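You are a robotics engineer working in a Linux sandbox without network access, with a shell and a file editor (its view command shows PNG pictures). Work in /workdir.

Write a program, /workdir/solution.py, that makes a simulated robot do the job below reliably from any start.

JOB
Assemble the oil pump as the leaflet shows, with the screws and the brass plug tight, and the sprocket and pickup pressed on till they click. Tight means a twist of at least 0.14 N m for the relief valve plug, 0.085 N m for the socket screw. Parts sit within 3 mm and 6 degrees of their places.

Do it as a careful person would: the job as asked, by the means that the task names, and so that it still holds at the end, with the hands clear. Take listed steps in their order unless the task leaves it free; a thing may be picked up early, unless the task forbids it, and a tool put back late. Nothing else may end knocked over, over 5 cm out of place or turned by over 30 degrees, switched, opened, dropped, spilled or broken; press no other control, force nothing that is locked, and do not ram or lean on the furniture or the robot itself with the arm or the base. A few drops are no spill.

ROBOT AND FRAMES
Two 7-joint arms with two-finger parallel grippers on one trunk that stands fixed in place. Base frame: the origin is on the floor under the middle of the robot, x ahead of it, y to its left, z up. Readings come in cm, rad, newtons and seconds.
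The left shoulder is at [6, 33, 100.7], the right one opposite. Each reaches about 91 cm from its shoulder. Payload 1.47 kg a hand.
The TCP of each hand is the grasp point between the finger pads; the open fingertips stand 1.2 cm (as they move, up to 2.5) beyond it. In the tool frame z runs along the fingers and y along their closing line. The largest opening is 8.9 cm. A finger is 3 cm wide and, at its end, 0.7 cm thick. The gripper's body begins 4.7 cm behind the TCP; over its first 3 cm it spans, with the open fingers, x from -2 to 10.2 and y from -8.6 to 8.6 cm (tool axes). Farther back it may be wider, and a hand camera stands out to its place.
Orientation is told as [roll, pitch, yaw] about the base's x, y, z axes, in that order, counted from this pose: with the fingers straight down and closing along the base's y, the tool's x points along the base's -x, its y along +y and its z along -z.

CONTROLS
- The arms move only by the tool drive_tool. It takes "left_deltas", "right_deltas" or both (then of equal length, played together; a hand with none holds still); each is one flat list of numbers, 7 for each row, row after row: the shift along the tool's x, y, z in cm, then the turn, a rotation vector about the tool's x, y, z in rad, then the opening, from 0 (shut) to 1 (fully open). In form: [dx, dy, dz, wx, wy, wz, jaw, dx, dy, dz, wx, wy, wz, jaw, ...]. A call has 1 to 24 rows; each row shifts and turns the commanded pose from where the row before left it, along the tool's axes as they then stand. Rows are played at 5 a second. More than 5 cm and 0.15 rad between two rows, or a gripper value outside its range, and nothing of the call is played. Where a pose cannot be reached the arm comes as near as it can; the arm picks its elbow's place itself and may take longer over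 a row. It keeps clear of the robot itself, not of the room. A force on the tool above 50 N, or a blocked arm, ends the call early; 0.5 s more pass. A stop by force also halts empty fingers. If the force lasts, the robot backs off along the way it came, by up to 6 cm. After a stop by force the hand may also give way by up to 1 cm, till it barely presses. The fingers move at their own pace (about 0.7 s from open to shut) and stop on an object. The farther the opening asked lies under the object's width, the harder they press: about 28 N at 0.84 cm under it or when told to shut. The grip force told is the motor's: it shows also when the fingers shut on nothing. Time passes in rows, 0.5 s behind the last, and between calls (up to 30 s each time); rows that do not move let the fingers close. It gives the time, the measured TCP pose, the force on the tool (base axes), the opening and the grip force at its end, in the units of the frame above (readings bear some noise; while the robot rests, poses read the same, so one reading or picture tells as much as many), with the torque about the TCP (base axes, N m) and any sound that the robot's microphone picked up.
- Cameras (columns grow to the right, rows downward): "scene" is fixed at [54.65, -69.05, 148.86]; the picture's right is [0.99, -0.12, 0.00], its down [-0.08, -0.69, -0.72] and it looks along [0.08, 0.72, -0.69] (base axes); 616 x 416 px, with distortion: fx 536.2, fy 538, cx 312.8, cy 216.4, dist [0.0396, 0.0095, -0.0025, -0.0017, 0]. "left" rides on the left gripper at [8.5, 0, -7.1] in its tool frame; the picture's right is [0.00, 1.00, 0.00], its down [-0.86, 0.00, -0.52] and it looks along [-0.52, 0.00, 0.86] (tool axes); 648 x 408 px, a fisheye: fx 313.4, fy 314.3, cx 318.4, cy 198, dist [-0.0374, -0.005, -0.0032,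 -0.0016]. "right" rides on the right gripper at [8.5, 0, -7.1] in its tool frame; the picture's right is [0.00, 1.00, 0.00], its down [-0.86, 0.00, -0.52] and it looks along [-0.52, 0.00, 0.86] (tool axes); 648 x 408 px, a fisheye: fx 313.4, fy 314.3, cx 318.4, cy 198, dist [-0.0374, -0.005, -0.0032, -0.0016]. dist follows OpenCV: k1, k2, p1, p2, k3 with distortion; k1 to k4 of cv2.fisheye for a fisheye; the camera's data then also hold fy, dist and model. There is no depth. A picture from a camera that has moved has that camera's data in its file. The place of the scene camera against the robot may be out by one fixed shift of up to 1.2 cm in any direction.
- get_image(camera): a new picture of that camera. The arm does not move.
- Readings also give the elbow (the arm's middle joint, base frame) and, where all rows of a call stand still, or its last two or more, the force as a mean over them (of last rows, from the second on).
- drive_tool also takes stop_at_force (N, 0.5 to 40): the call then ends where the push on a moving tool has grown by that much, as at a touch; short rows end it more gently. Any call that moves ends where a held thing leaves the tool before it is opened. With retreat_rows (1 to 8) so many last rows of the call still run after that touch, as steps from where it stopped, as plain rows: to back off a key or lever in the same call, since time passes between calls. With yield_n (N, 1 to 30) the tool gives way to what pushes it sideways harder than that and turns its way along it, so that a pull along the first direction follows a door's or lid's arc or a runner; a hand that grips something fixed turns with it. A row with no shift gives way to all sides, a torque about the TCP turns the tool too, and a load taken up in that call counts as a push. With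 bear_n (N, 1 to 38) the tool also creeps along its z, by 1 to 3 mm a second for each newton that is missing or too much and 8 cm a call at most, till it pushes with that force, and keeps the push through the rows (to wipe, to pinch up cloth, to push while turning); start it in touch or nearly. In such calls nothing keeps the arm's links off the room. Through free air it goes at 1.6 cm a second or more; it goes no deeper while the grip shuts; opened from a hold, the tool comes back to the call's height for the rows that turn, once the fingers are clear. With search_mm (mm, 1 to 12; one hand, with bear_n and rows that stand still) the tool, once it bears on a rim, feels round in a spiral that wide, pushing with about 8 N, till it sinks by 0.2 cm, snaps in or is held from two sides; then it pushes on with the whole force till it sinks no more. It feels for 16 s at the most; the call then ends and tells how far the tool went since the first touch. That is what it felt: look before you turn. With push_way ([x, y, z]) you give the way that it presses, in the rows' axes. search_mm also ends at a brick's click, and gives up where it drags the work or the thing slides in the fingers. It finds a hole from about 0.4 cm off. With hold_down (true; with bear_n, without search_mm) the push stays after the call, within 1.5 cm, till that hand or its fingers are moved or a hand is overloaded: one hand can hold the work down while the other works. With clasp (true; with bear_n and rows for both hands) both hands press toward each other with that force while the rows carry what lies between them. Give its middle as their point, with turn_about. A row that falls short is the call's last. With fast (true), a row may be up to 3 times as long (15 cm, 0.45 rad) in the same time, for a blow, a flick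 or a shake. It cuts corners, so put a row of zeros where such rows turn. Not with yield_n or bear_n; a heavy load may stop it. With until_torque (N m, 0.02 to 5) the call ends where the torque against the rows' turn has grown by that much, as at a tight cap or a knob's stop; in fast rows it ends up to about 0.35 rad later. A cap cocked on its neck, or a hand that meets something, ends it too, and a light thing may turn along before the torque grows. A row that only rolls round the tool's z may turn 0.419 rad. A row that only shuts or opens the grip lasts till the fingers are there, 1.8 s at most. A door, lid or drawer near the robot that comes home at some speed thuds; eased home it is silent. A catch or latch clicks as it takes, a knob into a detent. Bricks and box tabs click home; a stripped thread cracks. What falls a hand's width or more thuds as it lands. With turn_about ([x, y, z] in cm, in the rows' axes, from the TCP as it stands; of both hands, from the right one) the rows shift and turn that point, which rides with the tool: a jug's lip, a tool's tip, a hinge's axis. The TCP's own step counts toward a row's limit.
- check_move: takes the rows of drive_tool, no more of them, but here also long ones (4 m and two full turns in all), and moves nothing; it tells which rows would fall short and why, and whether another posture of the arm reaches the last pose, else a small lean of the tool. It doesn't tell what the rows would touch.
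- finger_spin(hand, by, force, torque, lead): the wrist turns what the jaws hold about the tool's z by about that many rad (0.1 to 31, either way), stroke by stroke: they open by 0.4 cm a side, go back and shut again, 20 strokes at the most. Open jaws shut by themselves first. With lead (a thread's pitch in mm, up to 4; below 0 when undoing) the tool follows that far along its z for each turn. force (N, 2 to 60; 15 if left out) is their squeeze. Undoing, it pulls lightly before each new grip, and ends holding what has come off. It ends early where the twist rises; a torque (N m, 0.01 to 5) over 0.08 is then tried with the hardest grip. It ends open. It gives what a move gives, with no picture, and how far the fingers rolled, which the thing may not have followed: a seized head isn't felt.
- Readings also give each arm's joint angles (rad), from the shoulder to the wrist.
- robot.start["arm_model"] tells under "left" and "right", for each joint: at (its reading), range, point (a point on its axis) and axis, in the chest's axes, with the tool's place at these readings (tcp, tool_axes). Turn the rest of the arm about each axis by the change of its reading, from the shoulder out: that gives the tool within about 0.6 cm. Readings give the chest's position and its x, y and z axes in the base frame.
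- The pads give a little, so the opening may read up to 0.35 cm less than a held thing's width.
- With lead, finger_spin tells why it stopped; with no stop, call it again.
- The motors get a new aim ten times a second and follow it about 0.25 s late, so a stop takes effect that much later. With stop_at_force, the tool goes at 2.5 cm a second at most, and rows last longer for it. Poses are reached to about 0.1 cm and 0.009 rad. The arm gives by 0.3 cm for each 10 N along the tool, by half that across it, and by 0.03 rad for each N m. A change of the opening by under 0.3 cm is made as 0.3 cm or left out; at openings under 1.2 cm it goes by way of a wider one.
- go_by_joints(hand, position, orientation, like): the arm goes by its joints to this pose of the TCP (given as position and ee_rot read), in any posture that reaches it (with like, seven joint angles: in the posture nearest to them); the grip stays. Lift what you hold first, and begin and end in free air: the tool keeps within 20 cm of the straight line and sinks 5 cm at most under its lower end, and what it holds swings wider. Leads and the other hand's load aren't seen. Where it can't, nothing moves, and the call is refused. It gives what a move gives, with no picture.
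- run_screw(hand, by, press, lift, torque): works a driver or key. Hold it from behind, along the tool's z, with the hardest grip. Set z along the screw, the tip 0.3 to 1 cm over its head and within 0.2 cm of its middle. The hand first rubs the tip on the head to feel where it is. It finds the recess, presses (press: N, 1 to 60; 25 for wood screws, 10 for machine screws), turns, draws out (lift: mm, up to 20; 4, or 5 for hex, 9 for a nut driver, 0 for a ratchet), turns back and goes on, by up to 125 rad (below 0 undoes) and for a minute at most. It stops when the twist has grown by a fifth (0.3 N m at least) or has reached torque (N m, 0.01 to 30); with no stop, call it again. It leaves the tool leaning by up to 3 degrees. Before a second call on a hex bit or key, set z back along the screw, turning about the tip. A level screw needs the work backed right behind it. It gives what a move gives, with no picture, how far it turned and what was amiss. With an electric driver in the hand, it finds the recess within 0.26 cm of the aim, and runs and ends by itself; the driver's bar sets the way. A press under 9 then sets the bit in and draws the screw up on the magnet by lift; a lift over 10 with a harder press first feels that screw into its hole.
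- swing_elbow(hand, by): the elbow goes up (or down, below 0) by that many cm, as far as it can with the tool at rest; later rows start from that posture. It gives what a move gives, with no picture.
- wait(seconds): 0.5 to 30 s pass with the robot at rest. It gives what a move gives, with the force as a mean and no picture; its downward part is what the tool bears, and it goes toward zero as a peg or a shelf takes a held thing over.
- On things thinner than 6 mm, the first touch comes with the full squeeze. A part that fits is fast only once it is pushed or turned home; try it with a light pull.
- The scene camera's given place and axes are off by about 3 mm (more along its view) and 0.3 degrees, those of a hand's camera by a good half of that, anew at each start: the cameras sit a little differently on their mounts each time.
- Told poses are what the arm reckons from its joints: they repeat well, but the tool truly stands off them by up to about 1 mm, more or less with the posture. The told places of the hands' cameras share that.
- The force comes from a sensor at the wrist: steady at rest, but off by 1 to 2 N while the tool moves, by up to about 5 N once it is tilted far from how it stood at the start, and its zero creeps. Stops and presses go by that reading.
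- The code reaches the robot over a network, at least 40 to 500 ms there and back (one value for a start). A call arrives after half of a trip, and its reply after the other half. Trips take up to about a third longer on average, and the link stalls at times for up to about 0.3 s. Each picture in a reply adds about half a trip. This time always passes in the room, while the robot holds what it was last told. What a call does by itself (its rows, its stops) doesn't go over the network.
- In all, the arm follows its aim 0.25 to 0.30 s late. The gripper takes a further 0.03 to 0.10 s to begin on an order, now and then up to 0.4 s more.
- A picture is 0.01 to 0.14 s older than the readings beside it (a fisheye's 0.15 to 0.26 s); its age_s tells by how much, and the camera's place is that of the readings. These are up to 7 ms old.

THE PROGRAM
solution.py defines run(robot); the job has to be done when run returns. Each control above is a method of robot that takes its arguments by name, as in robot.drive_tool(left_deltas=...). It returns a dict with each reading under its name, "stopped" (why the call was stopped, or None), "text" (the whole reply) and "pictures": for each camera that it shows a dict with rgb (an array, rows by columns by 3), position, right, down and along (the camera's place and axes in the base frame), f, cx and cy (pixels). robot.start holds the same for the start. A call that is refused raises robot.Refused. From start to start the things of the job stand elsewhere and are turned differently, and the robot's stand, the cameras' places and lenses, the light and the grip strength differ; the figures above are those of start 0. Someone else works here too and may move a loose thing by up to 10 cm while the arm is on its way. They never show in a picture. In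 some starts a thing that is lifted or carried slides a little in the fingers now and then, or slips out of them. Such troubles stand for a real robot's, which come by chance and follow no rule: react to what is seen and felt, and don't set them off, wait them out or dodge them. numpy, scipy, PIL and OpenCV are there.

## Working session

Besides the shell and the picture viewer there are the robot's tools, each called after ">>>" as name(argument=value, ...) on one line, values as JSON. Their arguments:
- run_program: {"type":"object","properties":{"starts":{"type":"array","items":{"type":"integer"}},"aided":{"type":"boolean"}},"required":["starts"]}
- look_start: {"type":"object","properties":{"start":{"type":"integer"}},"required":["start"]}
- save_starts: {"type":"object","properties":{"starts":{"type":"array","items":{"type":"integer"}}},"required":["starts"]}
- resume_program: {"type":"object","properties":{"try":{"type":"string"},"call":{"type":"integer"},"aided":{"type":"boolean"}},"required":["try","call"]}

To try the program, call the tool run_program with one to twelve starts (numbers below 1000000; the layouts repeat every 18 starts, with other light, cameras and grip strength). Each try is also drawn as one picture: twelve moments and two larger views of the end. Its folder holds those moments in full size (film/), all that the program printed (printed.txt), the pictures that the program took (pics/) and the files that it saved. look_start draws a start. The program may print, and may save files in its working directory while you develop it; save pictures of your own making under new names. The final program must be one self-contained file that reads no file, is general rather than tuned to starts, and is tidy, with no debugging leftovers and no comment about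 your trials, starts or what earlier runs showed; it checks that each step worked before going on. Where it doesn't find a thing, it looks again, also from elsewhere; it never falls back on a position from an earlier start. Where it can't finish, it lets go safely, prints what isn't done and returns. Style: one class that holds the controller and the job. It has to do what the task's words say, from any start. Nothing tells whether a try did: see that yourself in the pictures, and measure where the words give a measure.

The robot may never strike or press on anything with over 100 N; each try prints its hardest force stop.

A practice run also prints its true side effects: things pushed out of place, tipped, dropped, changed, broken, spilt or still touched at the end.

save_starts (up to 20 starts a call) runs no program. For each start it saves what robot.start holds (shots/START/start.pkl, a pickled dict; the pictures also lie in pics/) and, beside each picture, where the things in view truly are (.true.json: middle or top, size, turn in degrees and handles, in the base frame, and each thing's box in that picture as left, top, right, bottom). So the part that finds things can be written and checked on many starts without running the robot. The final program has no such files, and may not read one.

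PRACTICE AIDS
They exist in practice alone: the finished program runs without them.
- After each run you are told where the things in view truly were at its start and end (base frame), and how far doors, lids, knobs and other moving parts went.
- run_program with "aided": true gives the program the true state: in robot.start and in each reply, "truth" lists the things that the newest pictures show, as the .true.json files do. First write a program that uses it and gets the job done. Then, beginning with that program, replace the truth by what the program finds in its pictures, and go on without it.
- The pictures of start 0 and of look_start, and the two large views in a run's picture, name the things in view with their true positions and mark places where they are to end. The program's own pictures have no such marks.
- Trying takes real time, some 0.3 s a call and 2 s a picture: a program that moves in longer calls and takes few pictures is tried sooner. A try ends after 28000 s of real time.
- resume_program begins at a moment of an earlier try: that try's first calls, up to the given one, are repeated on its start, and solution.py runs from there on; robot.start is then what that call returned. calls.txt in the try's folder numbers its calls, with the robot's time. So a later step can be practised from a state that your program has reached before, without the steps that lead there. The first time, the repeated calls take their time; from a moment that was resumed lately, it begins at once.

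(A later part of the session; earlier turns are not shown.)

```bash
cd /workdir/dev; cat p1_geom.py p2_vision.py
```

```text
"""Assembles the gear oil pump of the leaflet with two arms and their hand cameras.

Lengths are in cm, angles in rad, forces in N. Each thing has a frame on its vertical axis;
a pose is (x, y, z, yaw) of that frame.
"""
from functools import partial
from itertools import islice, product
from types import SimpleNamespace

import cv2
import numpy as np
from scipy.optimize import least_squares
from scipy.spatial.transform import Rotation

PI = np.pi
UP = np.array([0.0, 0.0, 1.0])

# The robot.
SIDE = {"left": 1, "right": -1}
FULL_OPEN = 8.89
MAX_STRETCH, FULL_STRETCH = 63.3, 63.6
WRIST_RANGE = 2.95
PITCHES = np.radians([0, 18, -18, 30, -30, 45, 60, 72])
REST_JOINTS = [0.28, -0.28, -0.13, 2.23, -0.04, 1.19, 0.16]
BENCH_GUESS, BENCH_EDGE = 74.0, 48.0

# The pump, in the housing's frame: x points at the relief valve tower, z counts from the bench.
FLOOR, DECK, TOWER_TOP, LID = 1.2, 3.4, 5.3, 0.8
SHAFT_TOP, PLUG_TOP, SCREW_TOP, HEAD_TOP = 7.4, 6.75, 5.4, 4.75
TOPS = {"spindle": 3.3, "idler gear": DECK, "drive gear": SHAFT_TOP, "dowel": 4.8, "plunger": 2.3, "spring": 4.5,
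        "plug": PLUG_TOP, "cover": 6.1, "screw": SCREW_TOP, "sprocket": 7.8, "pickup": 10.0}
IDLER_AXIS, DRIVE_AXIS, TOWER_AXIS = (1.62, 0.0), (-1.62, 0.0), (6.6, 0.0)
PICKUP_AXIS = (1.42, -2.1)
DOWEL_HOLES = [(4.4, 0.0), (-4.4, 0.0)]
SCREW_HOLES = [(4.3, 2.5), (-4.3, -2.5), (-4.3, 2.5), (4.3, -2.5)]
TOOTH_PITCH = 2 * PI / 10
PLUG_TWIST, SCREW_TWIST = 0.22, 0.15
STROKE = 5 * PI / 3
KEY_SEAT = np.array([-0.4, 0.0, 9.8])

# The racks and the key's block, each in its own frame.
HOLE_FLOOR = {"pin rack": 0.7, "screw rack": 0.7, "key block": 0.5}
PIN_RACK = {"spindle": [(-2.5, -4.0)], "dowel": [(-2.5, 0.5), (-2.5, 4.5)], "drive gear": [(2.5, -4.0)],
            "spring": [(2.5, 0.5)], "plunger": [(2.5, 4.5)]}
SCREW_RACK = {"screw": [(-2.6, 5.4), (-2.6, 1.8), (-2.6, -1.8), (-2.6, -5.4)], "plug": [(2.4, 4.8)],
              "pickup": [(2.4, -0.4)]}
RACKS = {"pin rack": PIN_RACK, "screw rack": SCREW_RACK, "key block": {"key": [(0.0, 0.0)]}}
RACK_OF = {part: rack for rack, layout in RACKS.items() for part in layout}
LOOSE, WHEELS = ("idler gear", "cover", "sprocket"), ("idler gear", "sprocket")
REVERSIBLE = ("spindle", "dowel", "plunger", "spring", "idler gear")

# The shape of each thing, as upright boxes with round corners: (middle, half sides, rounding, bottom, top).
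SHAPES = {
    "housing": [((0, 0), (4.7, 2.9), 0.5, 0, DECK), (TOWER_AXIS, (0, 0), 1.3, 0, TOWER_TOP)],
    "cover": [((0, 0), (4.7, 2.9), 0.5, 0, LID), (DRIVE_AXIS, (0, 0), 1.2, 0, 2.7), (PICKUP_AXIS, (0, 0), 1.0, 0, 1.6)],
    "pin rack": [((0, 0), (4.8, 6.8), 0, 0, 1.5)],
    "screw rack": [((0, 0), (4.8, 7.3), 0, 0, 1.5)],
    "key block": [((0, 0), (2.5, 2.5), 0, 0, 4.0)],
    "key": [((0, 0), (0, 0), 0.23, 0, 8.8), ((0, 0), (0, 2.8), 0.8, 8.8, 10.4)],
    **{name: [((0, 0), (0, 0), *step) for step in steps] for name, steps in {
        "spindle": [(0.6, 0, 3.0)], "dowel": [(0.4, 0, 2.4)], "plunger": [(0.6, 0, 1.8)], "spring": [(0.6, 0, 2.2)],
        "idler gear": [(1.92, 0, 2.2)], "drive gear": [(0.6, 0, 7.0), (1.92, 0.8, 3.0)],
        "sprocket": [(1.85, 0, 0.4), (1.15, 0, 1.6)], "screw": [(0.25, 0, 1.7), (0.5, 1.7, 2.2)],
        "plug": [(0.6, 0, 0.7), (1.39, 0.7, 2.1)], "pickup": [(0.6, 0, 4.9), (1.2, 4.9, 5.6), (1.7, 5.6, 6.4)]}.items()}}

# How each part is gripped: the axis in its frame, the fingertips' height there, and the width between the pads.
GRIPS = {"spindle": ((0, 0), 2.3, 1.2), "dowel": ((0, 0), 1.5, 0.8), "plunger": ((0, 0), 1.1, 1.2),
         "spring": ((0, 0), 1.3, 1.2), "drive gear": ((0, 0), 5.0, 1.2), "plug": ((0, 0), 1.0, 2.4),
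         "screw": ((0, 0), 1.65, 0.95), "pickup": ((0, 0), 5.65, 3.4), "key": ((0, 0), 7.3, 1.6),
         "idler gear": ((0, 0), 1.3, 3.7), "sprocket": ((0, 0), 0.6, 2.3), "cover": (DRIVE_AXIS, 1.1, 2.4)}


def tallness(name):
    return max(top for *_, top in SHAPES[name])


def unit(v):
    return v / np.linalg.norm(v, axis=-1, keepdims=True)


def wrap(angle, period=2 * PI):
    return (angle + period / 2) % period - period / 2


def heading(angle):
    return np.stack([np.cos(angle), np.sin(angle)], -1)


def spin(yaw):
    c, s = np.cos(yaw), np.sin(yaw)
    return np.array([[c, -s, 0], [s, c, 0], [0, 0, 1]])


def at(pose, xy, z=0.0):
    """The place of a point that is given in a thing's frame."""
    return pose[:3] + spin(pose[3]) @ np.array([xy[0], xy[1], z])


def attitude(yaw, lean=(0, 0)):
    """The axes of a tool that points down, turned by yaw and then leant towards the vector lean."""
    return Rotation.from_rotvec([lean[1], -lean[0], 0]).as_matrix() @ spin(yaw) @ np.diag([-1.0, 1.0, -1.0])


def fingertip(width):
    """How far the fingertips stand beyond the TCP at this opening."""
    return np.sqrt(5.5 ** 2 - (width / 2 - 0.9) ** 2) - 3.0


# An outline is an array of edge points. Each row holds the place, the edge's direction, its
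# outward normal, and the sign of the change in brightness along that normal (0: any change).

def outline(xy, normals, z, sign):
    n = len(xy)
    normals = np.c_[normals, np.zeros(n)]
    return np.c_[xy, np.full(n, z), np.cross(UP, normals), normals, np.full(n, sign)]


def ring(centre, radius, z, count, sign=0, start=0.0, sweep=2 * PI):
    out = heading(start + (np.arange(count) + 0.5) / count * sweep)
    return outline(np.add(centre, radius * out), out, z, sign)


def polygon(corners, z, gap, margin, sign=0, centre=(0, 0)):
    """The sides of a counterclockwise polygon without their ends."""
    sides = []
    for a, b in zip(corners, np.roll(corners, -1, 0)):
        length, way = np.linalg.norm(b - a), unit(b - a)
        steps = np.linspace(margin, length - margin, max(2, round(length / gap)))
        sides.append(outline(centre + a + steps[:, None] * way, np.tile([way[1], -way[0]], (len(steps), 1)), z, sign))
    return np.vstack(sides)


def box(half_x, half_y, z, gap=0.6, sign=0):
    return polygon(np.array([[1, 1], [-1, 1], [-1, -1], [1, -1]]) * [half_x, half_y], z, gap, 0.6, sign)


def hexagon(centre, z):
    return polygon(1.386 * heading(np.arange(6) * PI / 3), z, 0.25, 0.2, centre=centre)


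def teeth(centre, z, count, flank):
    """Both flanks of each tooth; flank lists (radius, half thickness) from the root outwards."""
    flank = np.array(flank)
    middle, way = (flank[1:] + flank[:-1]) / 2, unit(flank[1:] - flank[:-1])
    edges = []
    for k in range(count):
        turn = spin(2 * PI * k / count)[:2, :2]
        for mirror in ([1, 1], [1, -1]):
            edges.append(outline(centre + middle * mirror @ turn.T, way[:, ::-1] * [-1, 1] * mirror @ turn.T, z, 0))
    return np.vstack(edges)


def gear_teeth(centre, z):
    return teeth(centre, z, 10, [(1.3, 0.22), (1.48, 0.245), (1.66, 0.22), (1.84, 0.13)])


def holes(centres, radius, z, count):
    return np.vstack([ring(centre, radius, z, count, 1) for centre in centres])


def plate(z):
    return np.vstack([box(5.21, 3.41, z), holes(SCREW_HOLES, 0.295, z, 10), holes(DOWEL_HOLES, 0.39, z, 12)])


def cover(z):
    return np.vstack([plate(z + LID), holes([DRIVE_AXIS], 0.6, z + 2.63, 14), holes([PICKUP_AXIS], 0.6, z + 1.53, 14)])


OUTLINES = {
    "housing": np.vstack([plate(DECK), ring(IDLER_AXIS, 1.947, DECK, 12, 1, -PI / 2, PI),
                          ring(DRIVE_AXIS, 1.947, DECK, 12, 1, PI / 2, PI), holes([TOWER_AXIS], 0.62, TOWER_TOP, 14),
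                          ring(TOWER_AXIS, 1.29, TOWER_TOP, 16)]),
    "cover": cover(0.0),
    "idler gear": np.vstack([gear_teeth((0, 0), 2.2), ring((0, 0), 0.6, 2.2, 24, 1)]),
    "sprocket": np.vstack([teeth((0, 0), 0.42, 14, [(1.58, 0.19), (1.78, 0.07)]), ring((0, 0), 0.61, 1.5, 20, 1),
                           ring((0, 0), 1.11, 1.53, 14)]),
    **{name: np.vstack([box(*SHAPES[name][0][1], z, 0.35) for z in (0, tallness(name))]) for name in RACKS},
}

# What stands in the racks at the start tells them from each other and shows which way they face.
CONTENTS = {
    "pin rack": np.vstack([ring(PIN_RACK["drive gear"][0], 1.75, 3.7, 20), holes(PIN_RACK["spring"], 0.58, 2.6, 16),
                           holes(PIN_RACK["plunger"], 0.58, 2.3, 16), ring(PIN_RACK["spindle"][0], 0.58, 3.6, 10)]
                          + [ring(centre, 0.4, 3.0, 8) for centre in PIN_RACK["dowel"]]),
    "screw rack": np.vstack([holes(SCREW_RACK["screw"], 0.5, 2.8, 12), hexagon(SCREW_RACK["plug"][0], 2.8),
                             ring(SCREW_RACK["pickup"][0], 1.66, 7.05, 24)]),
    "key block": box(0.8, 3.55, 10.3, 0.3),
}
SYMMETRY = {"idler gear": TOOTH_PITCH, "sprocket": 2 * PI / 14, "key block": PI}


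# Seeing. A view is a fisheye picture with its camera's place and the pose of the hand that carries it.

def project(view, points):
    x, y, z = np.moveaxis((points - view.origin) @ view.axes, -1, 0)
    r = np.hypot(x, y) + 1e-9
    t = np.arctan2(r, z)
    scale = t * np.polyval([*view.dist[::-1], 1.0], t * t) / r
    return np.stack([x * scale, y * scale], -1) * view.focal + view.centre


def remounted(view, error):
    """The view with its camera shifted and turned in its own axes."""
    return SimpleNamespace(**{**vars(view), "origin": view.origin + view.axes @ error[:3],
                              "axes": view.axes @ Rotation.from_rotvec(error[3:]).as_matrix()})


def in_sight(view, points):
    """Which points are in the picture and not behind the hand's own fingers."""
    uv = project(view, points)
    height, width = view.image.shape[:2]
    clear = ((uv > 4) & (uv < [width - 5, height - 30])).all(-1) & (np.linalg.norm(uv - view.centre, axis=-1) < 305)
    eye = (view.origin - view.tcp) @ view.tool
    rays = (points - view.origin) @ view.tool + 1e-9
    gap, tip = view.width / 2, fingertip(view.width)
    for low, high in (([-1.55, gap, tip - 4.2], [1.55, gap + 0.75, tip]),
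                      ([-1.3, gap + 0.5, -4.7], [1.3, gap + 1.6, tip - 1.3]),
                      ([-1.9, gap + 0.4, -4.7], [1.9, gap + 4.2, tip - 3.6])):
        for mirror in ([1, 1, 1], [1, -1, 1]):
            a, b = (np.multiply(low, mirror) - eye) / rays, (np.multiply(high, mirror) - eye) / rays
            enter, leave = np.minimum(a, b).max(-1), np.maximum(a, b).min(-1)
            clear &= ~((enter < leave) & (enter < 0.99))
    return clear


def sample(view, uv):
    uv = uv.astype(np.float32)
    return cv2.remap(view.image, uv[..., 0], uv[..., 1], cv2.INTER_LINEAR, borderMode=cv2.BORDER_REPLICATE)


def frame(pose, parent=(np.zeros(3), np.eye(3))):
    """The origin and axes of a pose that is given in a parent frame; a fifth and sixth number tilt it about x and y."""
    turn = spin(pose[3])
    if len(pose) > 4:
        turn = Rotation.from_rotvec([pose[4], pose[5], 0]).as_matrix() @ turn
    return parent[0] + parent[1] @ pose[:3], parent[1] @ turn


def placed(edges, pose, *parent):
    shift, turn = frame(pose, *parent)
    return np.c_[edges[:, :3] @ turn.T + shift, edges[:, 3:6] @ turn.T, edges[:, 6:9] @ turn.T, edges[:, 9]]


def trace(view, edges, reach):
    """Looks across each edge point for the real edge: its pixel, the way across, and its contrast."""
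    uv = project(view, edges[:, :3])
    along = unit(project(view, edges[:, :3] + 0.01 * edges[:, 3:6]) - uv)
    across = along[:, ::-1] * [1, -1]
    across *= np.where(((project(view, edges[:, :3] + 0.01 * edges[:, 6:9]) - uv) * across).sum(1) < 0, -1, 1)[:, None]
    steps = np.arange(-reach - 1, reach + 1.01, 0.5)
    line = uv[:, None] + steps[:, None] * across[:, None]
    colours = sum(sample(view, line + k * along[:, None]) for k in (-0.7, 0, 0.7)) / 3
    change, steps = colours[:, 2:] - colours[:, :-2], steps[1:-1]
    contrast = np.where(edges[:, 9:] == 0, np.linalg.norm(change, axis=2) / 3 ** 0.5, change.mean(2) * edges[:, 9:])
    before, here, after = contrast[:, :-2], contrast[:, 1:-1], contrast[:, 2:]
    peaks = np.where((here >= before) & (here > after), np.maximum(here, 0), 0)
    rows = np.arange(len(edges))
    best = rows, (np.sqrt(peaks) * np.exp(-0.5 * (steps[1:-1] / reach) ** 2)).argmax(1)
    bend = np.minimum(before[best] - 2 * here[best] + after[best], -1e-6)
    offset = steps[1:-1][best[1]] + np.clip(0.25 * (before[best] - after[best]) / bend, -0.25, 0.25)
    return uv + offset[:, None] * across, across, peaks[best]


def align(scenes, start, slack, reaches=(4, 2.5, 1.5)):
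    """Fits numbers so that the outlines of scenes(numbers), a list of (view, outline), lie on the
    pictures' edges. Each number stays within about its slack of start, or is fixed if that is 0.
    Gives the numbers and the share of the edge points in sight that met an edge."""
    start, slack = np.asarray(start, float), np.asarray(slack, float)
    free, steps = slack > 0, np.zeros(np.count_nonzero(slack))

    def numbers(steps):
        values = start.copy()
        values[free] += steps * slack[free]
        return values

    def misses(steps):
        return np.concatenate([((project(view, edges[keep, :3]) - uv) * across).sum(1)
                               for (view, edges), (keep, uv, across) in zip(scenes(numbers(steps)), found)]
                              + [0.3 * steps])

    for reach in reaches:
        found, expected = [], 0
        for view, edges in scenes(numbers(steps)):
            uv, across, contrast = trace(view, edges, reach)
            visible = in_sight(view, edges[:, :3])
            keep = visible & (contrast > 3.0)
            found.append((keep, uv[keep], across[keep]))
            expected += max(visible.sum(), 0.4 * len(edges))
        steps = least_squares(misses, steps, loss="cauchy", f_scale=reach / 4, xtol=1e-4, ftol=1e-4, max_nfev=25).x
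    return numbers(steps), np.count_nonzero(abs(misses(steps)[:-len(steps)]) < 0.6) / expected


def fit(view, edges, pose, slack, *parent):
    return align(lambda p: [(view, placed(edges, p, *parent))], pose, slack)


def edge_field(view, corner, cells, z, cell):
    """The picture's edges on a level plane, as complex numbers of twice their angle."""
    gx, gy = np.meshgrid(np.arange(cells[0]), np.arange(cells[1]), indexing="ij")
    points = np.stack([corner[0] + gx * cell, corner[1] + gy * cell, np.full(gx.shape, z)], -1)
    image = cv2.GaussianBlur(sample(view, project(view, points)), (0, 0), 0.6)
    dx, dy = np.gradient(image, axis=(0, 1))
    slope = dx + 1j * dy
    field = (slope ** 2).mean(2) / ((abs(slope) ** 2).mean(2) + 4.0 ** 2)
    return (field * in_sight(view, points)).astype(np.complex64)


def search(view, edges, z, centre, span, yaws, cell=0.15, count=4):
    """The best poses of an outline that stands on the height z within span of centre, with their scores."""
    pad = int(np.hypot(edges[:, 0], edges[:, 1]).max() / cell) + 2
    nx, ny = (2 * np.broadcast_to(span, 2) / cell + 1).astype(int)
    corner = np.subtract(centre[:2], span)
    fields = {h: edge_field(view, corner - pad * cell, (nx + 2 * pad, ny + 2 * pad), z + h, cell)
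              for h in set(edges[:, 2])}
    best, best_yaw = np.full((nx, ny), -1, np.float32), np.zeros((nx, ny))
    for yaw in yaws:
        turned = placed(edges, np.array([0, 0, 0, yaw]))
        total = np.zeros((nx, ny), np.complex64)
        for (i, j), h, way in zip(np.rint(turned[:, :2] / cell).astype(int) + pad, edges[:, 2],
                                  ((turned[:, 6] - 1j * turned[:, 7]) ** 2).astype(np.complex64)):
            total += fields[h][i:i + nx, j:j + ny] * way
        score = total.real / len(edges)
        best_yaw[score > best] = yaw
        best = np.maximum(best, score)
    poses, apart = [], int(1.0 / cell)
    for _ in range(count):
        i, j = np.unravel_index(best.argmax(), best.shape)
        poses.append((np.array([corner[0] + i * cell, corner[1] + j * cell, z, best_yaw[i, j]]), float(best[i, j])))
        best[max(i - apart, 0):i + apart, max(j - apart, 0):j + apart] = -1
    return poses


def all_yaws(name, edges):
    period = SYMMETRY.get(name, 2 * PI)
    return np.linspace(0, period, int(period * np.hypot(edges[:, 0], edges[:, 1]).mean() / 0.2) + 2, endpoint=False)


def shaft_end(view, guess):
    """Where the key's dark shaft ends against the wood, at the height of guess; None if that is not in sight."""
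    towards, steps = unit((view.origin - guess) * [1, 1, 0]), np.arange(-1.8, 1.8, 0.03)
    grid = guess + steps[:, None, None] * towards + steps[:, None] * np.cross(UP, towards)
    red = sample(view, project(view, grid))[..., 0]
    wood = np.minimum(cv2.morphologyEx(red, cv2.MORPH_CLOSE, np.ones((1, 35))),
                      min(np.median(red[-10:]), np.median(red[60:])))
    _, patches, measures, _ = cv2.connectedComponentsWithStats((red < 0.72 * wood).astype(np.uint8))
    left, wide, areas = measures[1:, [cv2.CC_STAT_LEFT, cv2.CC_STAT_WIDTH, cv2.CC_STAT_AREA]].T
    areas = areas * (left > 0) * (left + wide < len(steps))
    if areas.max(initial=0) < 60:
        return None
    rows, columns = np.nonzero(patches == 1 + areas.argmax())
    return grid[rows.max() - 7, round(columns[rows > rows.max() - 12].mean())]
```

```bash
cd /workdir/dev; cat harness.py full.py dv.py kl.sh; W=220 ./kl.sh 046_start153 "run down screw 3" 30 0
```

```text
import pickle, base64, time, traceback
np.set_printoptions(precision=2, suppress=True, linewidth=170)
SNAP = True
class Dev(PumpAssembly):
    def __init__(self, robot):
        super().__init__(robot); globals()['shaft_end'] = self.shaft
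    n = 0; tag = ''; done = 0; pics = 0
    def call(self, control, **a):
        self.n += 1
        try: super().call(control, **a)
        finally:
            r = self.state
            stop = (r['stopped'] or '').split(';')[0].replace('the force on the tool changed by as much as was asked', 'touch')
            extra = {k: v for k, v in r.items() if k in ('heard', 'fingers rolled') or 'first touch' in k}
            self.watch(r)
            if stop or extra: print('      [%d %.0fs]' % (self.n, r['clock']), control, stop, extra or '')
    TN = {'spindle': 'idler spindle', 'dowel': 'dowel pin', 'plunger': 'relief plunger', 'spring': 'relief spring', 'cover': 'pump cover', 'screw': 'socket screw',
          'plug': 'relief valve plug', 'sprocket': 'drive sprocket', 'pickup': 'oil pickup', 'key': 't-handle hex key', 'housing': 'pump housing'}
    def watch(self, r):
        T = r.get('truth') or []
        seen = vars(self).setdefault('seen', {})
        for hand, h in self.held.items():
            ts = [t for t in T if h and t['name'].lower() == self.TN.get(h.name, h.name)]
            if ts:
                o, ax = self.held_frame(hand); c = o + ax[:, 2] * tallness(h.name) / 2
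                t = min(ts, key=lambda t: np.linalg.norm(t['centre'] - c)); d = (t['centre'] - c) @ self.pose(hand)[1]
                if not hasattr(h, 'last') or np.linalg.norm(d - h.last[0]) > 0.17 or abs(t['tilt'] - h.last[1]) > 3:
                    print('      true[%d %.0fs]' % (self.n, r['clock']), h.name, d, 'tilt', t['tilt'], 'w', self.width(hand), 'F', r[hand + '_gripper_force']); h.last = d, t['tilt']
        for t in T:
            if t['name'] in ('pump housing', 'pump cover', 'idler gear', 'drive sprocket') and not any(h and self.TN.get(h.name, h.name) == t['name'] for h in self.held.values()):
                c = np.array(t['centre']); old = seen.setdefault(t['name'], c)
                if np.linalg.norm(c - old) > 1.0 and min(np.linalg.norm(c - self.pose(h)[0]) for h in SIDE) > 9: print('      MOVED[%d %.0fs]' % (self.n, r['clock']), t['name'], old, c)
                seen[t['name']] = c
    def look(self, hand):
        self.n += 1; robot = self.robot; got = {}
        class Tap:
            def __getattr__(s, k): return getattr(robot, k)
            def get_image(s, **a): got.update(robot.get_image(**a)); return got
        self.robot = Tap()
        try: v = super().look(hand)
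        finally: self.robot = robot
        d = dict(vars(v)); d['image'] = cv2.imencode('.png', np.clip(v.image * 0.7, 0, 255).astype(np.uint8))[1]
        d.update(truth=got.get('truth'), where=dict(self.where), held=self.held[hand], fitted=list(self.fitted), stock=self.stock, bench=self.bench[hand])
        pickle.dump(d, open('v%04d_%s.pkl' % (self.n, self.tag or (self.held[hand].name if self.held[hand] else '')), 'wb'))
        return v
    def snap(self, hand, tag):
        old, self.tag = self.tag, tag; v = self.look(hand); self.tag = old; return v
    def mark(self, name):
        self.call('wait', seconds=0.5)
        d = {k: v for k, v in vars(self).items() if k not in ('robot', 'state', 'drop', 'mishaps')}
        pickle.dump(d, open('mark_%s.pkl' % name, 'wb')); print('== mark', name, 'call', self.n, 't', self.state['clock'])
    def restore(self):
        if STATE and self.state['clock'] > 1:
            new = self.stock; vars(self).update(pickle.loads(base64.b64decode(STATE[min(STATE, key=lambda t: abs(t - self.state['clock']))])))
            self.stock = {k: v[len(v) - len(self.stock[k]):] for k, v in new.items()}
            self.fitted = [(a, tuple(b), c) for a, b, c in self.fitted]
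    def match(self, view, name, centre, span, yaws, extra=()):
        ms = super().match(view, name, centre, span, yaws, extra)
        for m in ms[:1]:
            if np.ndim(span) == 0 or m.merit > 0.6: print('    match[%d]' % self.n, name, np.max(span), m.pose, '%.2f %.2f' % (m.share, m.merit))
        return ms
    def grip(self, hand, name, *a):
        try: super().grip(hand, name, *a)
        finally: print('   grip', hand, name, self.width(hand), self.force(hand), self.held[hand] and self.held[hand].foot)
        if SNAP: self.snap(hand, 'grip ' + name)
    def inspect(self, hand, *a):
        h = self.held[hand]; f, a0 = h.foot, h.axes; super().inspect(hand, *a)
        print('   inspect', h.foot, h.foot - f, Rotation.from_matrix(h.axes @ a0.T).as_rotvec())
    def gauge(self, hand, yaw):
        a = self.held[hand].foot; super().gauge(hand, yaw); print('   gauged', a, self.held[hand].foot, 'at', self.point(hand, self.held[hand].foot)[:2])
    def shaft(self, view, guess, f=shaft_end):
        t = f(view, guess); print('    tip', None if t is None else (t - view.tcp) @ view.tool); return t
    def truth_of(self, name, near):
        ts = [t for t in self.state.get('truth') or [] if t['name'].lower() == self.TN.get(name, name)]
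        t = min(ts, key=lambda t: np.linalg.norm(t['centre'] - near), default=None)
        return t and (t['centre'], t['tilt'])
    def look_round(self, name, place, distance, span):
        self.tag = 'round%d %s' % (distance, name); t0 = time.time(); p = super().look_round(name, place, distance, span); self.tag = ''
        print('   round[%d]' % self.n, name, place, '%.2f' % p.merit, *((p.middle, 'tilt %.0f' % np.degrees(np.arccos(p.axes[2, 2])), 'TRUE', self.truth_of(name, p.middle)) if p.merit else ()))
        return p
    def plan_pick(self, hand, part):
        t0 = time.time(); p = super().plan_pick(hand, part)
        print('   plan_pick', hand, *(('aside %.1f' % (p.yaw - outward(hand, p.goal)), 'pitch %.0f' % np.degrees(-p.lean @ heading(p.yaw)), p.local, 'open %.1f' % p.opening, p.proper) if p else (None,)), '%.0fs' % (time.time() - t0))
        return p
    def lay_down(self, hand, opening):
        super().lay_down(hand, opening); y, l = self.stance(hand); print('   laid', self.last_place, 'pitch %.0f' % np.degrees(-l @ heading(y)))
    def insert(self, hand, hole, mouth, depth, turn=0.0, lodged=None, thing='housing'):
        n = self.n; super().insert(hand, hole, mouth, depth, turn, lodged, thing)
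        print('   inserted', thing, '%.2f of %.2f' % (mouth - self.height(hand, self.held[hand].foot, thing), depth), 'calls', self.n - n, (self.point(hand, self.held[hand].foot) - at(self.where[thing], hole))[:2])
    def press(self, hand, local, limit, floor, wiggle=0.0):
        a = self.height(hand, local); super().press(hand, local, limit, floor, wiggle); print('   press', limit, wiggle, '%.2f -> %.2f' % (a, self.height(hand, local)), self.force(hand))
    def push_home(self, *a, **o):
        r = super().push_home(*a, **o); print('   excess %.2f' % r); return r
    def twist(self, hand, local, torque):
        n = self.n; r = super().twist(hand, local, torque); print('   twist', r, self.n - n, 'z %.2f' % self.height(hand, local)); return r
    def roll(self, hand, angles, local, **o):
        r = super().roll(hand, angles, local, **o)
        if len(angles) == 3: print('%.2f' % self.state[hand + '_wrist_torque'][2], end=' ')
        return r
    def drive(self, hand, rows, **o):
        r = super().drive(hand, rows, **o)
        if 'bear_n' in o: print('    stroke', (self.point(hand, o['turn_about']) - self.where['housing'][:3]) @ spin(self.where['housing'][3]), self.force(hand))
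        return r
    def travel(self, hand, target, *a, **o):
        try: super().travel(hand, target, *a, **o)
        except RuntimeError:
            print('   travel', hand, target.tcp, '%.2f' % (target.yaw - outward(hand, target.tcp)), target.lean, 'at', self.pose(hand)[0], self.stance(hand), self.state[hand + '_joint angles']); raise
        q = self.state[hand + '_joint angles']
        if abs(q[4]) > 1.4 or abs(q[2]) > 1.5: print('    posture', hand, np.array(q))
    def tip_housing(self):
        print('   TIP'); super().tip_housing(); print('   tipped', [(t['name'], t['centre'], t['tilt']) for t in self.state.get('truth') or [] if t['centre'][0] < 70 and -15 < t['centre'][1] < 12])
    def calibrate(self, hand):
        super().calibrate(hand); print('   cal', self.where['housing'], self.mount[hand][:3], self.mount[hand][3:] * 100)
    def plan_grip(self, hand, name):
        p = super().plan_grip(hand, name); print('    plan', hand, name, np.degrees(p.yaw).round(), np.degrees(p.lean).round(), p.ready); return p
def run(robot, J=Dev, last=99):
    j=J(robot); j.restore(); import sys,io
    out=sys.stdout; sys.stdout=open('log.txt','w',buffering=1); end='ALL DONE'; t0=j.state['clock']; mis=[]
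    for k,(name,step) in enumerate(j.steps()):
        if k<j.done or k>=last: continue
        print('##',name)
        for tries in range(6):
            try:
                if tries: j.regroup()
                step(); break
            except Exception as e:
                mis.append('%s: %s (%d)'%(name,e,j.n)); print('!!',mis[-1],[(t.name,t.lineno) for t in traceback.extract_tb(e.__traceback__)])
                if not isinstance(e,(RuntimeError,robot.Refused)) or j.state['clock']-t0>3000: tries=9; break
        else: tries=9
        if tries==9: end='FAIL'; break
        j.done=k+1; j.mark(str(k+1))
    print(end); sys.stdout=out; print(end,mis)
import sys,json,glob,time; sys.path.insert(0,'/workdir/dev')
from mont import mont,load,save
exec(open('/workdir/dev/p1_geom.py').read()+open('/workdir/dev/p2_vision.py').read()+open('/workdir/dev/p2b_fallen.py').read()+open('/workdir/dev/p3_job.py').read())
np.set_printoptions(precision=3,suppress=True,linewidth=160)
def mkview(P,h):
    r=P['read']; R=Rotation.from_euler('xyz',r[h+'_ee_rot']).as_matrix()@np.diag([-1.,1,-1])
    im=cv2.GaussianBlur(P['rgb'].astype(np.float32),(0,0),0.6); im*=110/np.median(im[60:300,120:520].mean(2))
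    return SimpleNamespace(image=im,origin=np.array(P['position']),axes=np.stack([P['right'],P['down'],P['along']],1),focal=np.array([P['f'],P['fy']]),centre=np.array([P['cx'],P['cy']]),dist=np.array(P['dist']),tcp=np.array(r[h+'_position']),tool=R,width=r[h+'_grip_width'])
def truth(s):
    T={}
    for c in ['scene','left','right']:
        for t in json.load(open(f'/workdir/shots/{s%18}/pics/000_{c}.true.json'))['things']: T[t['name']]=t
    o={}
    for a,b in(('housing','pump housing'),('cover','pump cover'),('idler gear','idler gear'),('sprocket','drive sprocket')):
        p=np.array([*T[b]['centre'][:2],74,np.radians(T[b]['yaw'])])
        if a=='housing': p[:2]-=1.35*heading(p[3])
        o[a]=p
    o['pin rack']=np.array([61.6,18.5,74,0]);o['screw rack']=np.array([61.5,-23.5,74,0]);o['key block']=np.array([75.55,-26.5,74,0])
    return o
def show(v,edges=(),sc=2,around=None,r=60,gam=1):
    im=(255*np.clip(v.image/255,0,1)**gam).astype(np.uint8); im=cv2.resize(im,None,fx=sc,fy=sc,interpolation=cv2.INTER_CUBIC)
    for e in edges:
        for (a,b),ok in zip((project(v,e[:,:3])+.5)*sc-.5,in_sight(v,e[:,:3])): cv2.circle(im,(int(round(a)),int(round(b))),1,(0,255,255) if ok else (255,0,0),-1)
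    if around is not None:
        a,b=(project(v,np.asarray(around,float)[:3])*sc); im=cv2.getRectSubPix(im,(2*r*sc,2*r*sc),(float(a),float(b)))
    return im
import pickle
def lv(run,pat):
    f=sorted(glob.glob(f'/workdir/runs/{run}*/v*{pat}*.pkl'))
    out=[]
    for g in f:
        d=pickle.load(open(g,'rb')); d['image']=d['image'].astype(np.float32) if d['image'].ndim==3 else cv2.imdecode(d['image'],1).astype(np.float32)/0.7; d['file']=g.split('/')[-1]; out.append(SimpleNamespace(**d))
    return out
def tipview(v,sc=4,r=70,gam=0.7,edges=(),z=2.8):
    im=show(v,edges,sc,v.tcp+v.tool@np.array([0,0,z]),r,gam); cv2.putText(im,v.file[:-4],(4,16),0,0.55,(255,255,0),1); return im
#!/bin/bash
# kl.sh run from-step max skip : compact log from a step on
grep -v "match\[\|MOVED\|touch $\|== mark\|   plan right\|   plan left" /workdir/runs/$1*/log.txt | sed 's/  */ /g; s/the commanded pose.*//; s/\[(.run.*//; s/np.float64//g' | awk -v n="## $2" 'index($0,n)==1{on=1} on' | sed -E 's/^ stroke \[ ?(-?[0-9.]+) +(-?[0-9.]+) +(-?[0-9.]+) ?\] \[[^]]*\]/@\3/; s/^ true\[([0-9]+) [0-9]+s\] [a-z ]+(\[[^]]*\]) tilt ([0-9]+).*/@T\1\2t\3/; s/^ gauge \[.* (-?[0-9.]+) ?\]/@g\1/; s/^ inspect (\[[^]]*\]).*/@i\1/; s/^ press [0-9]+ [0-9.]+ ([-0-9.]+) -> ([-0-9.]+).*/@p\2/; s/^ \[[0-9]+ [0-9]+s\].*torque grew.*/@STOP/' | awk '/^@/{printf " %s", substr($0,2); f=1; next} {if(f)print ""; f=0; print}' | cut -c1-${W:-600} | tail -n +${4:-1} | head -${3:-40}
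## run down screw 3
 [653 1240s] drive_tool stopped in row 1 (right hand): the force on the tool passed its limit at 50 N (the readings are from after the stop) 
 travel right [63.36 3.08 83.42] 2.40 [0. 0.] at [62.87 3.01 83.36] ((-0.17098199977049777), array([-0.01, -0. ])) [0.26, 0.932, 0.522, 1.131, -0.438, 1.196, -2.204]
!! run down screw 3: the right arm was stopped on its way: stopped in row 1 (right hand): the force on the tool passed its limit at 50 N (the readings are from after the stop); 
 5.37 5.3 5.21 5.13 5.05 4.97 4.88 4.86 4.87
## run down screw 4
 5.35 5.25 5.19 5.11 5.01 4.93 4.86 4.83 4.83
## tighten screw 1
 grip right key 1.55 [ 0.8 0.05 -0.63] [-0.34 0. 9.83]
 tip [-0.43 -0.06 9.83]
 gauged [-0.34 0. 9.83] [-0.43 -0.06 9.83] at [67.54 -3.35]
 STOP 4.44
0.02 0.02 0.03 0.11 0.16 0.16 0.17 twist True 8 z 4.43
## tighten screw 2
 STOP 4.44
-0.06 0.01 0.02 0.05 0.14 0.15 twist True 7 z 4.43
## tighten screw 3
 STOP 4.37
-0.04 0.01 0.01 0.08 0.12 0.13 0.18 twist True 8 z 4.36
## tighten screw 4
 STOP 4.4
-0.04 0.01 0.02 0.08 0.14 0.15 twist True 7 z 4.39
## put the key back
 tip [-0.43 -0.06 9.78]
 gauged [-0.43 -0.06 9.83] [-0.43 -0.06 9.78] at [67.56 -3.35]
 inserted key block 3.46 of 3.45 calls 4 [ 0.01 -0.09]
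 excess -0.12
## press on the sprocket
 grip right sprocket 2.21 [ 0.59 -0.03 -0.65] [0.03 0. 3.11]
 T884[-0.04 0.07 -0. ]t0 i[0.02 0.03 3.06] T892[-0.03 -0.06 0.04]t4
```

```bash
cd /workdir/dev; ls ../runs | tail -40; ls ../runs/046_start149 | head -40
```

```text
041_start127
041_start128
041_start129
041_start130
041_start131
041_start132
041_start133
041_start134
042_start123
042_start126
042_start133
043_start135
043_start136
043_start137
043_start138
043_start139
043_start140
043_start141
043_start142
043_start143
043_start144
043_start145
043_start146
044_start129
045_start129
045_start138
045_start140
045_start143
046_start147
046_start148
046_start149
046_start150
046_start151
046_start152
046_start153
046_start154
046_start155
046_start156
046_start157
046_start158
calls.txt
film.png
log.txt
mark_1.pkl
mark_2.pkl
mark_3.pkl
printed.txt
solution.py
v0006_.pkl
v0010_.pkl
v0013_.pkl
v0018_.pkl
v0027_grip idler gear.pkl
v0035_.pkl
v0039_.pkl
v0052_.pkl
v0055_.pkl
v0068_.pkl
v0071_.pkl
v0074_.pkl
v0077_.pkl
v0081_.pkl
v0084_.pkl
v0087_.pkl
v0092_.pkl
v0111_.pkl
v0115_.pkl
v0118_.pkl
v0122_.pkl
v0128_round17 spindle.pkl
v0131_round17 spindle.pkl
v0134_round17 spindle.pkl
v0138_round9 spindle.pkl
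v0141_round9 spindle.pkl
v0144_round9 spindle.pkl
v0148_round17 spindle.pkl
v0151_round17 spindle.pkl
v0154_round17 spindle.pkl
v0158_round9 spindle.pkl
v0161_round9 spindle.pkl
```

```bash
cd /workdir/runs/046_start153; grep -n "run down screw 3" -A14 log.txt | cut -c1-260 | head -40; sed -n 645,660p calls.txt | cut -c1-260; grep -l "stopped on its way" ../04[1-6]*/log.txt; grep -h "^!!.*stopped on its way" ../04[1-6]*/log.txt | cut -c1-170
```

```text
218:## run down screw 3
219-    match[652] housing 1.0 [60.66 -1.1  73.99 -1.62] 0.71 1.01
220-      [653 1240s] drive_tool stopped in row 1 (right hand): the force on the tool passed its limit at 50 N (the readings are from after the stop) 
221-   travel right [63.36  3.08 83.42] 2.40 [0. 0.] at [62.87  3.01 83.36] (np.float64(-0.17098199977049777), array([-0.01, -0.  ])) [0.26, 0.932, 0.522, 1.131, -0.438, 1.196, -2.204]
222:!! run down screw 3: the right arm was stopped on its way: stopped in row 1 (right hand): the force on the tool passed its limit at 50 N (the readings are from after the stop); the commanded pose is now the measured one (653) [('run', 1984), ('run_down', 1
223-    match[663] housing 1.0 [60.43 -1.69 73.98 -1.61] 0.78 1.13
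224-    match[666] sprocket 1.0 [ 66.06 -13.58  73.97   0.37] 0.82 1.14
225-    match[672] housing 1.0 [60.47 -1.74 73.95 -1.61] 0.79 1.10
226-    stroke [-4.27  2.63  5.37] [-0.9 -1.5  4.7]
227-    stroke [-4.33  2.59  5.3 ] [-0.5 -0.8  4.7]
228-    stroke [-4.28  2.57  5.21] [ 0.  -0.2  4.4]
229-    stroke [-4.33  2.57  5.13] [-2.2  0.2  4.4]
230-    stroke [-4.32  2.57  5.05] [-0.1 -0.2  4.3]
231-    stroke [-4.28  2.59  4.97] [-0.3 -0.7  4.5]
232-    stroke [-4.3   2.6   4.88] [-0.5 -0.8  4.3]
233-    stroke [-4.26  2.63  4.86] [ 0.7 -0.5  5. ]
234-    stroke [-4.31  2.6   4.87] [2.  1.  3.8]
235-== mark 19 call 723 t 1388.9
236-## run down screw 4
645 1219.8 s drive_tool
646 1224.9 s drive_tool
647 1226.1 s drive_tool
648 1227.3 s wait
649 1233.0 s drive_tool
650 1237.2 s drive_tool
651 1238.5 s wait
652 1238.8 s get_image
653 1240.3 s drive_tool
654 1241.6 s wait
655 1242.8 s drive_tool
656 1244.0 s wait
657 1246.0 s drive_tool
658 1251.6 s drive_tool
659 1253.0 s go_by_joints
660 1254.2 s go_by_joints
../046_start153/log.txt
!! run down screw 3: the right arm was stopped on its way: stopped in row 1 (right hand): the force on the tool passed its limit at 50 N (the readings are from after the 
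```

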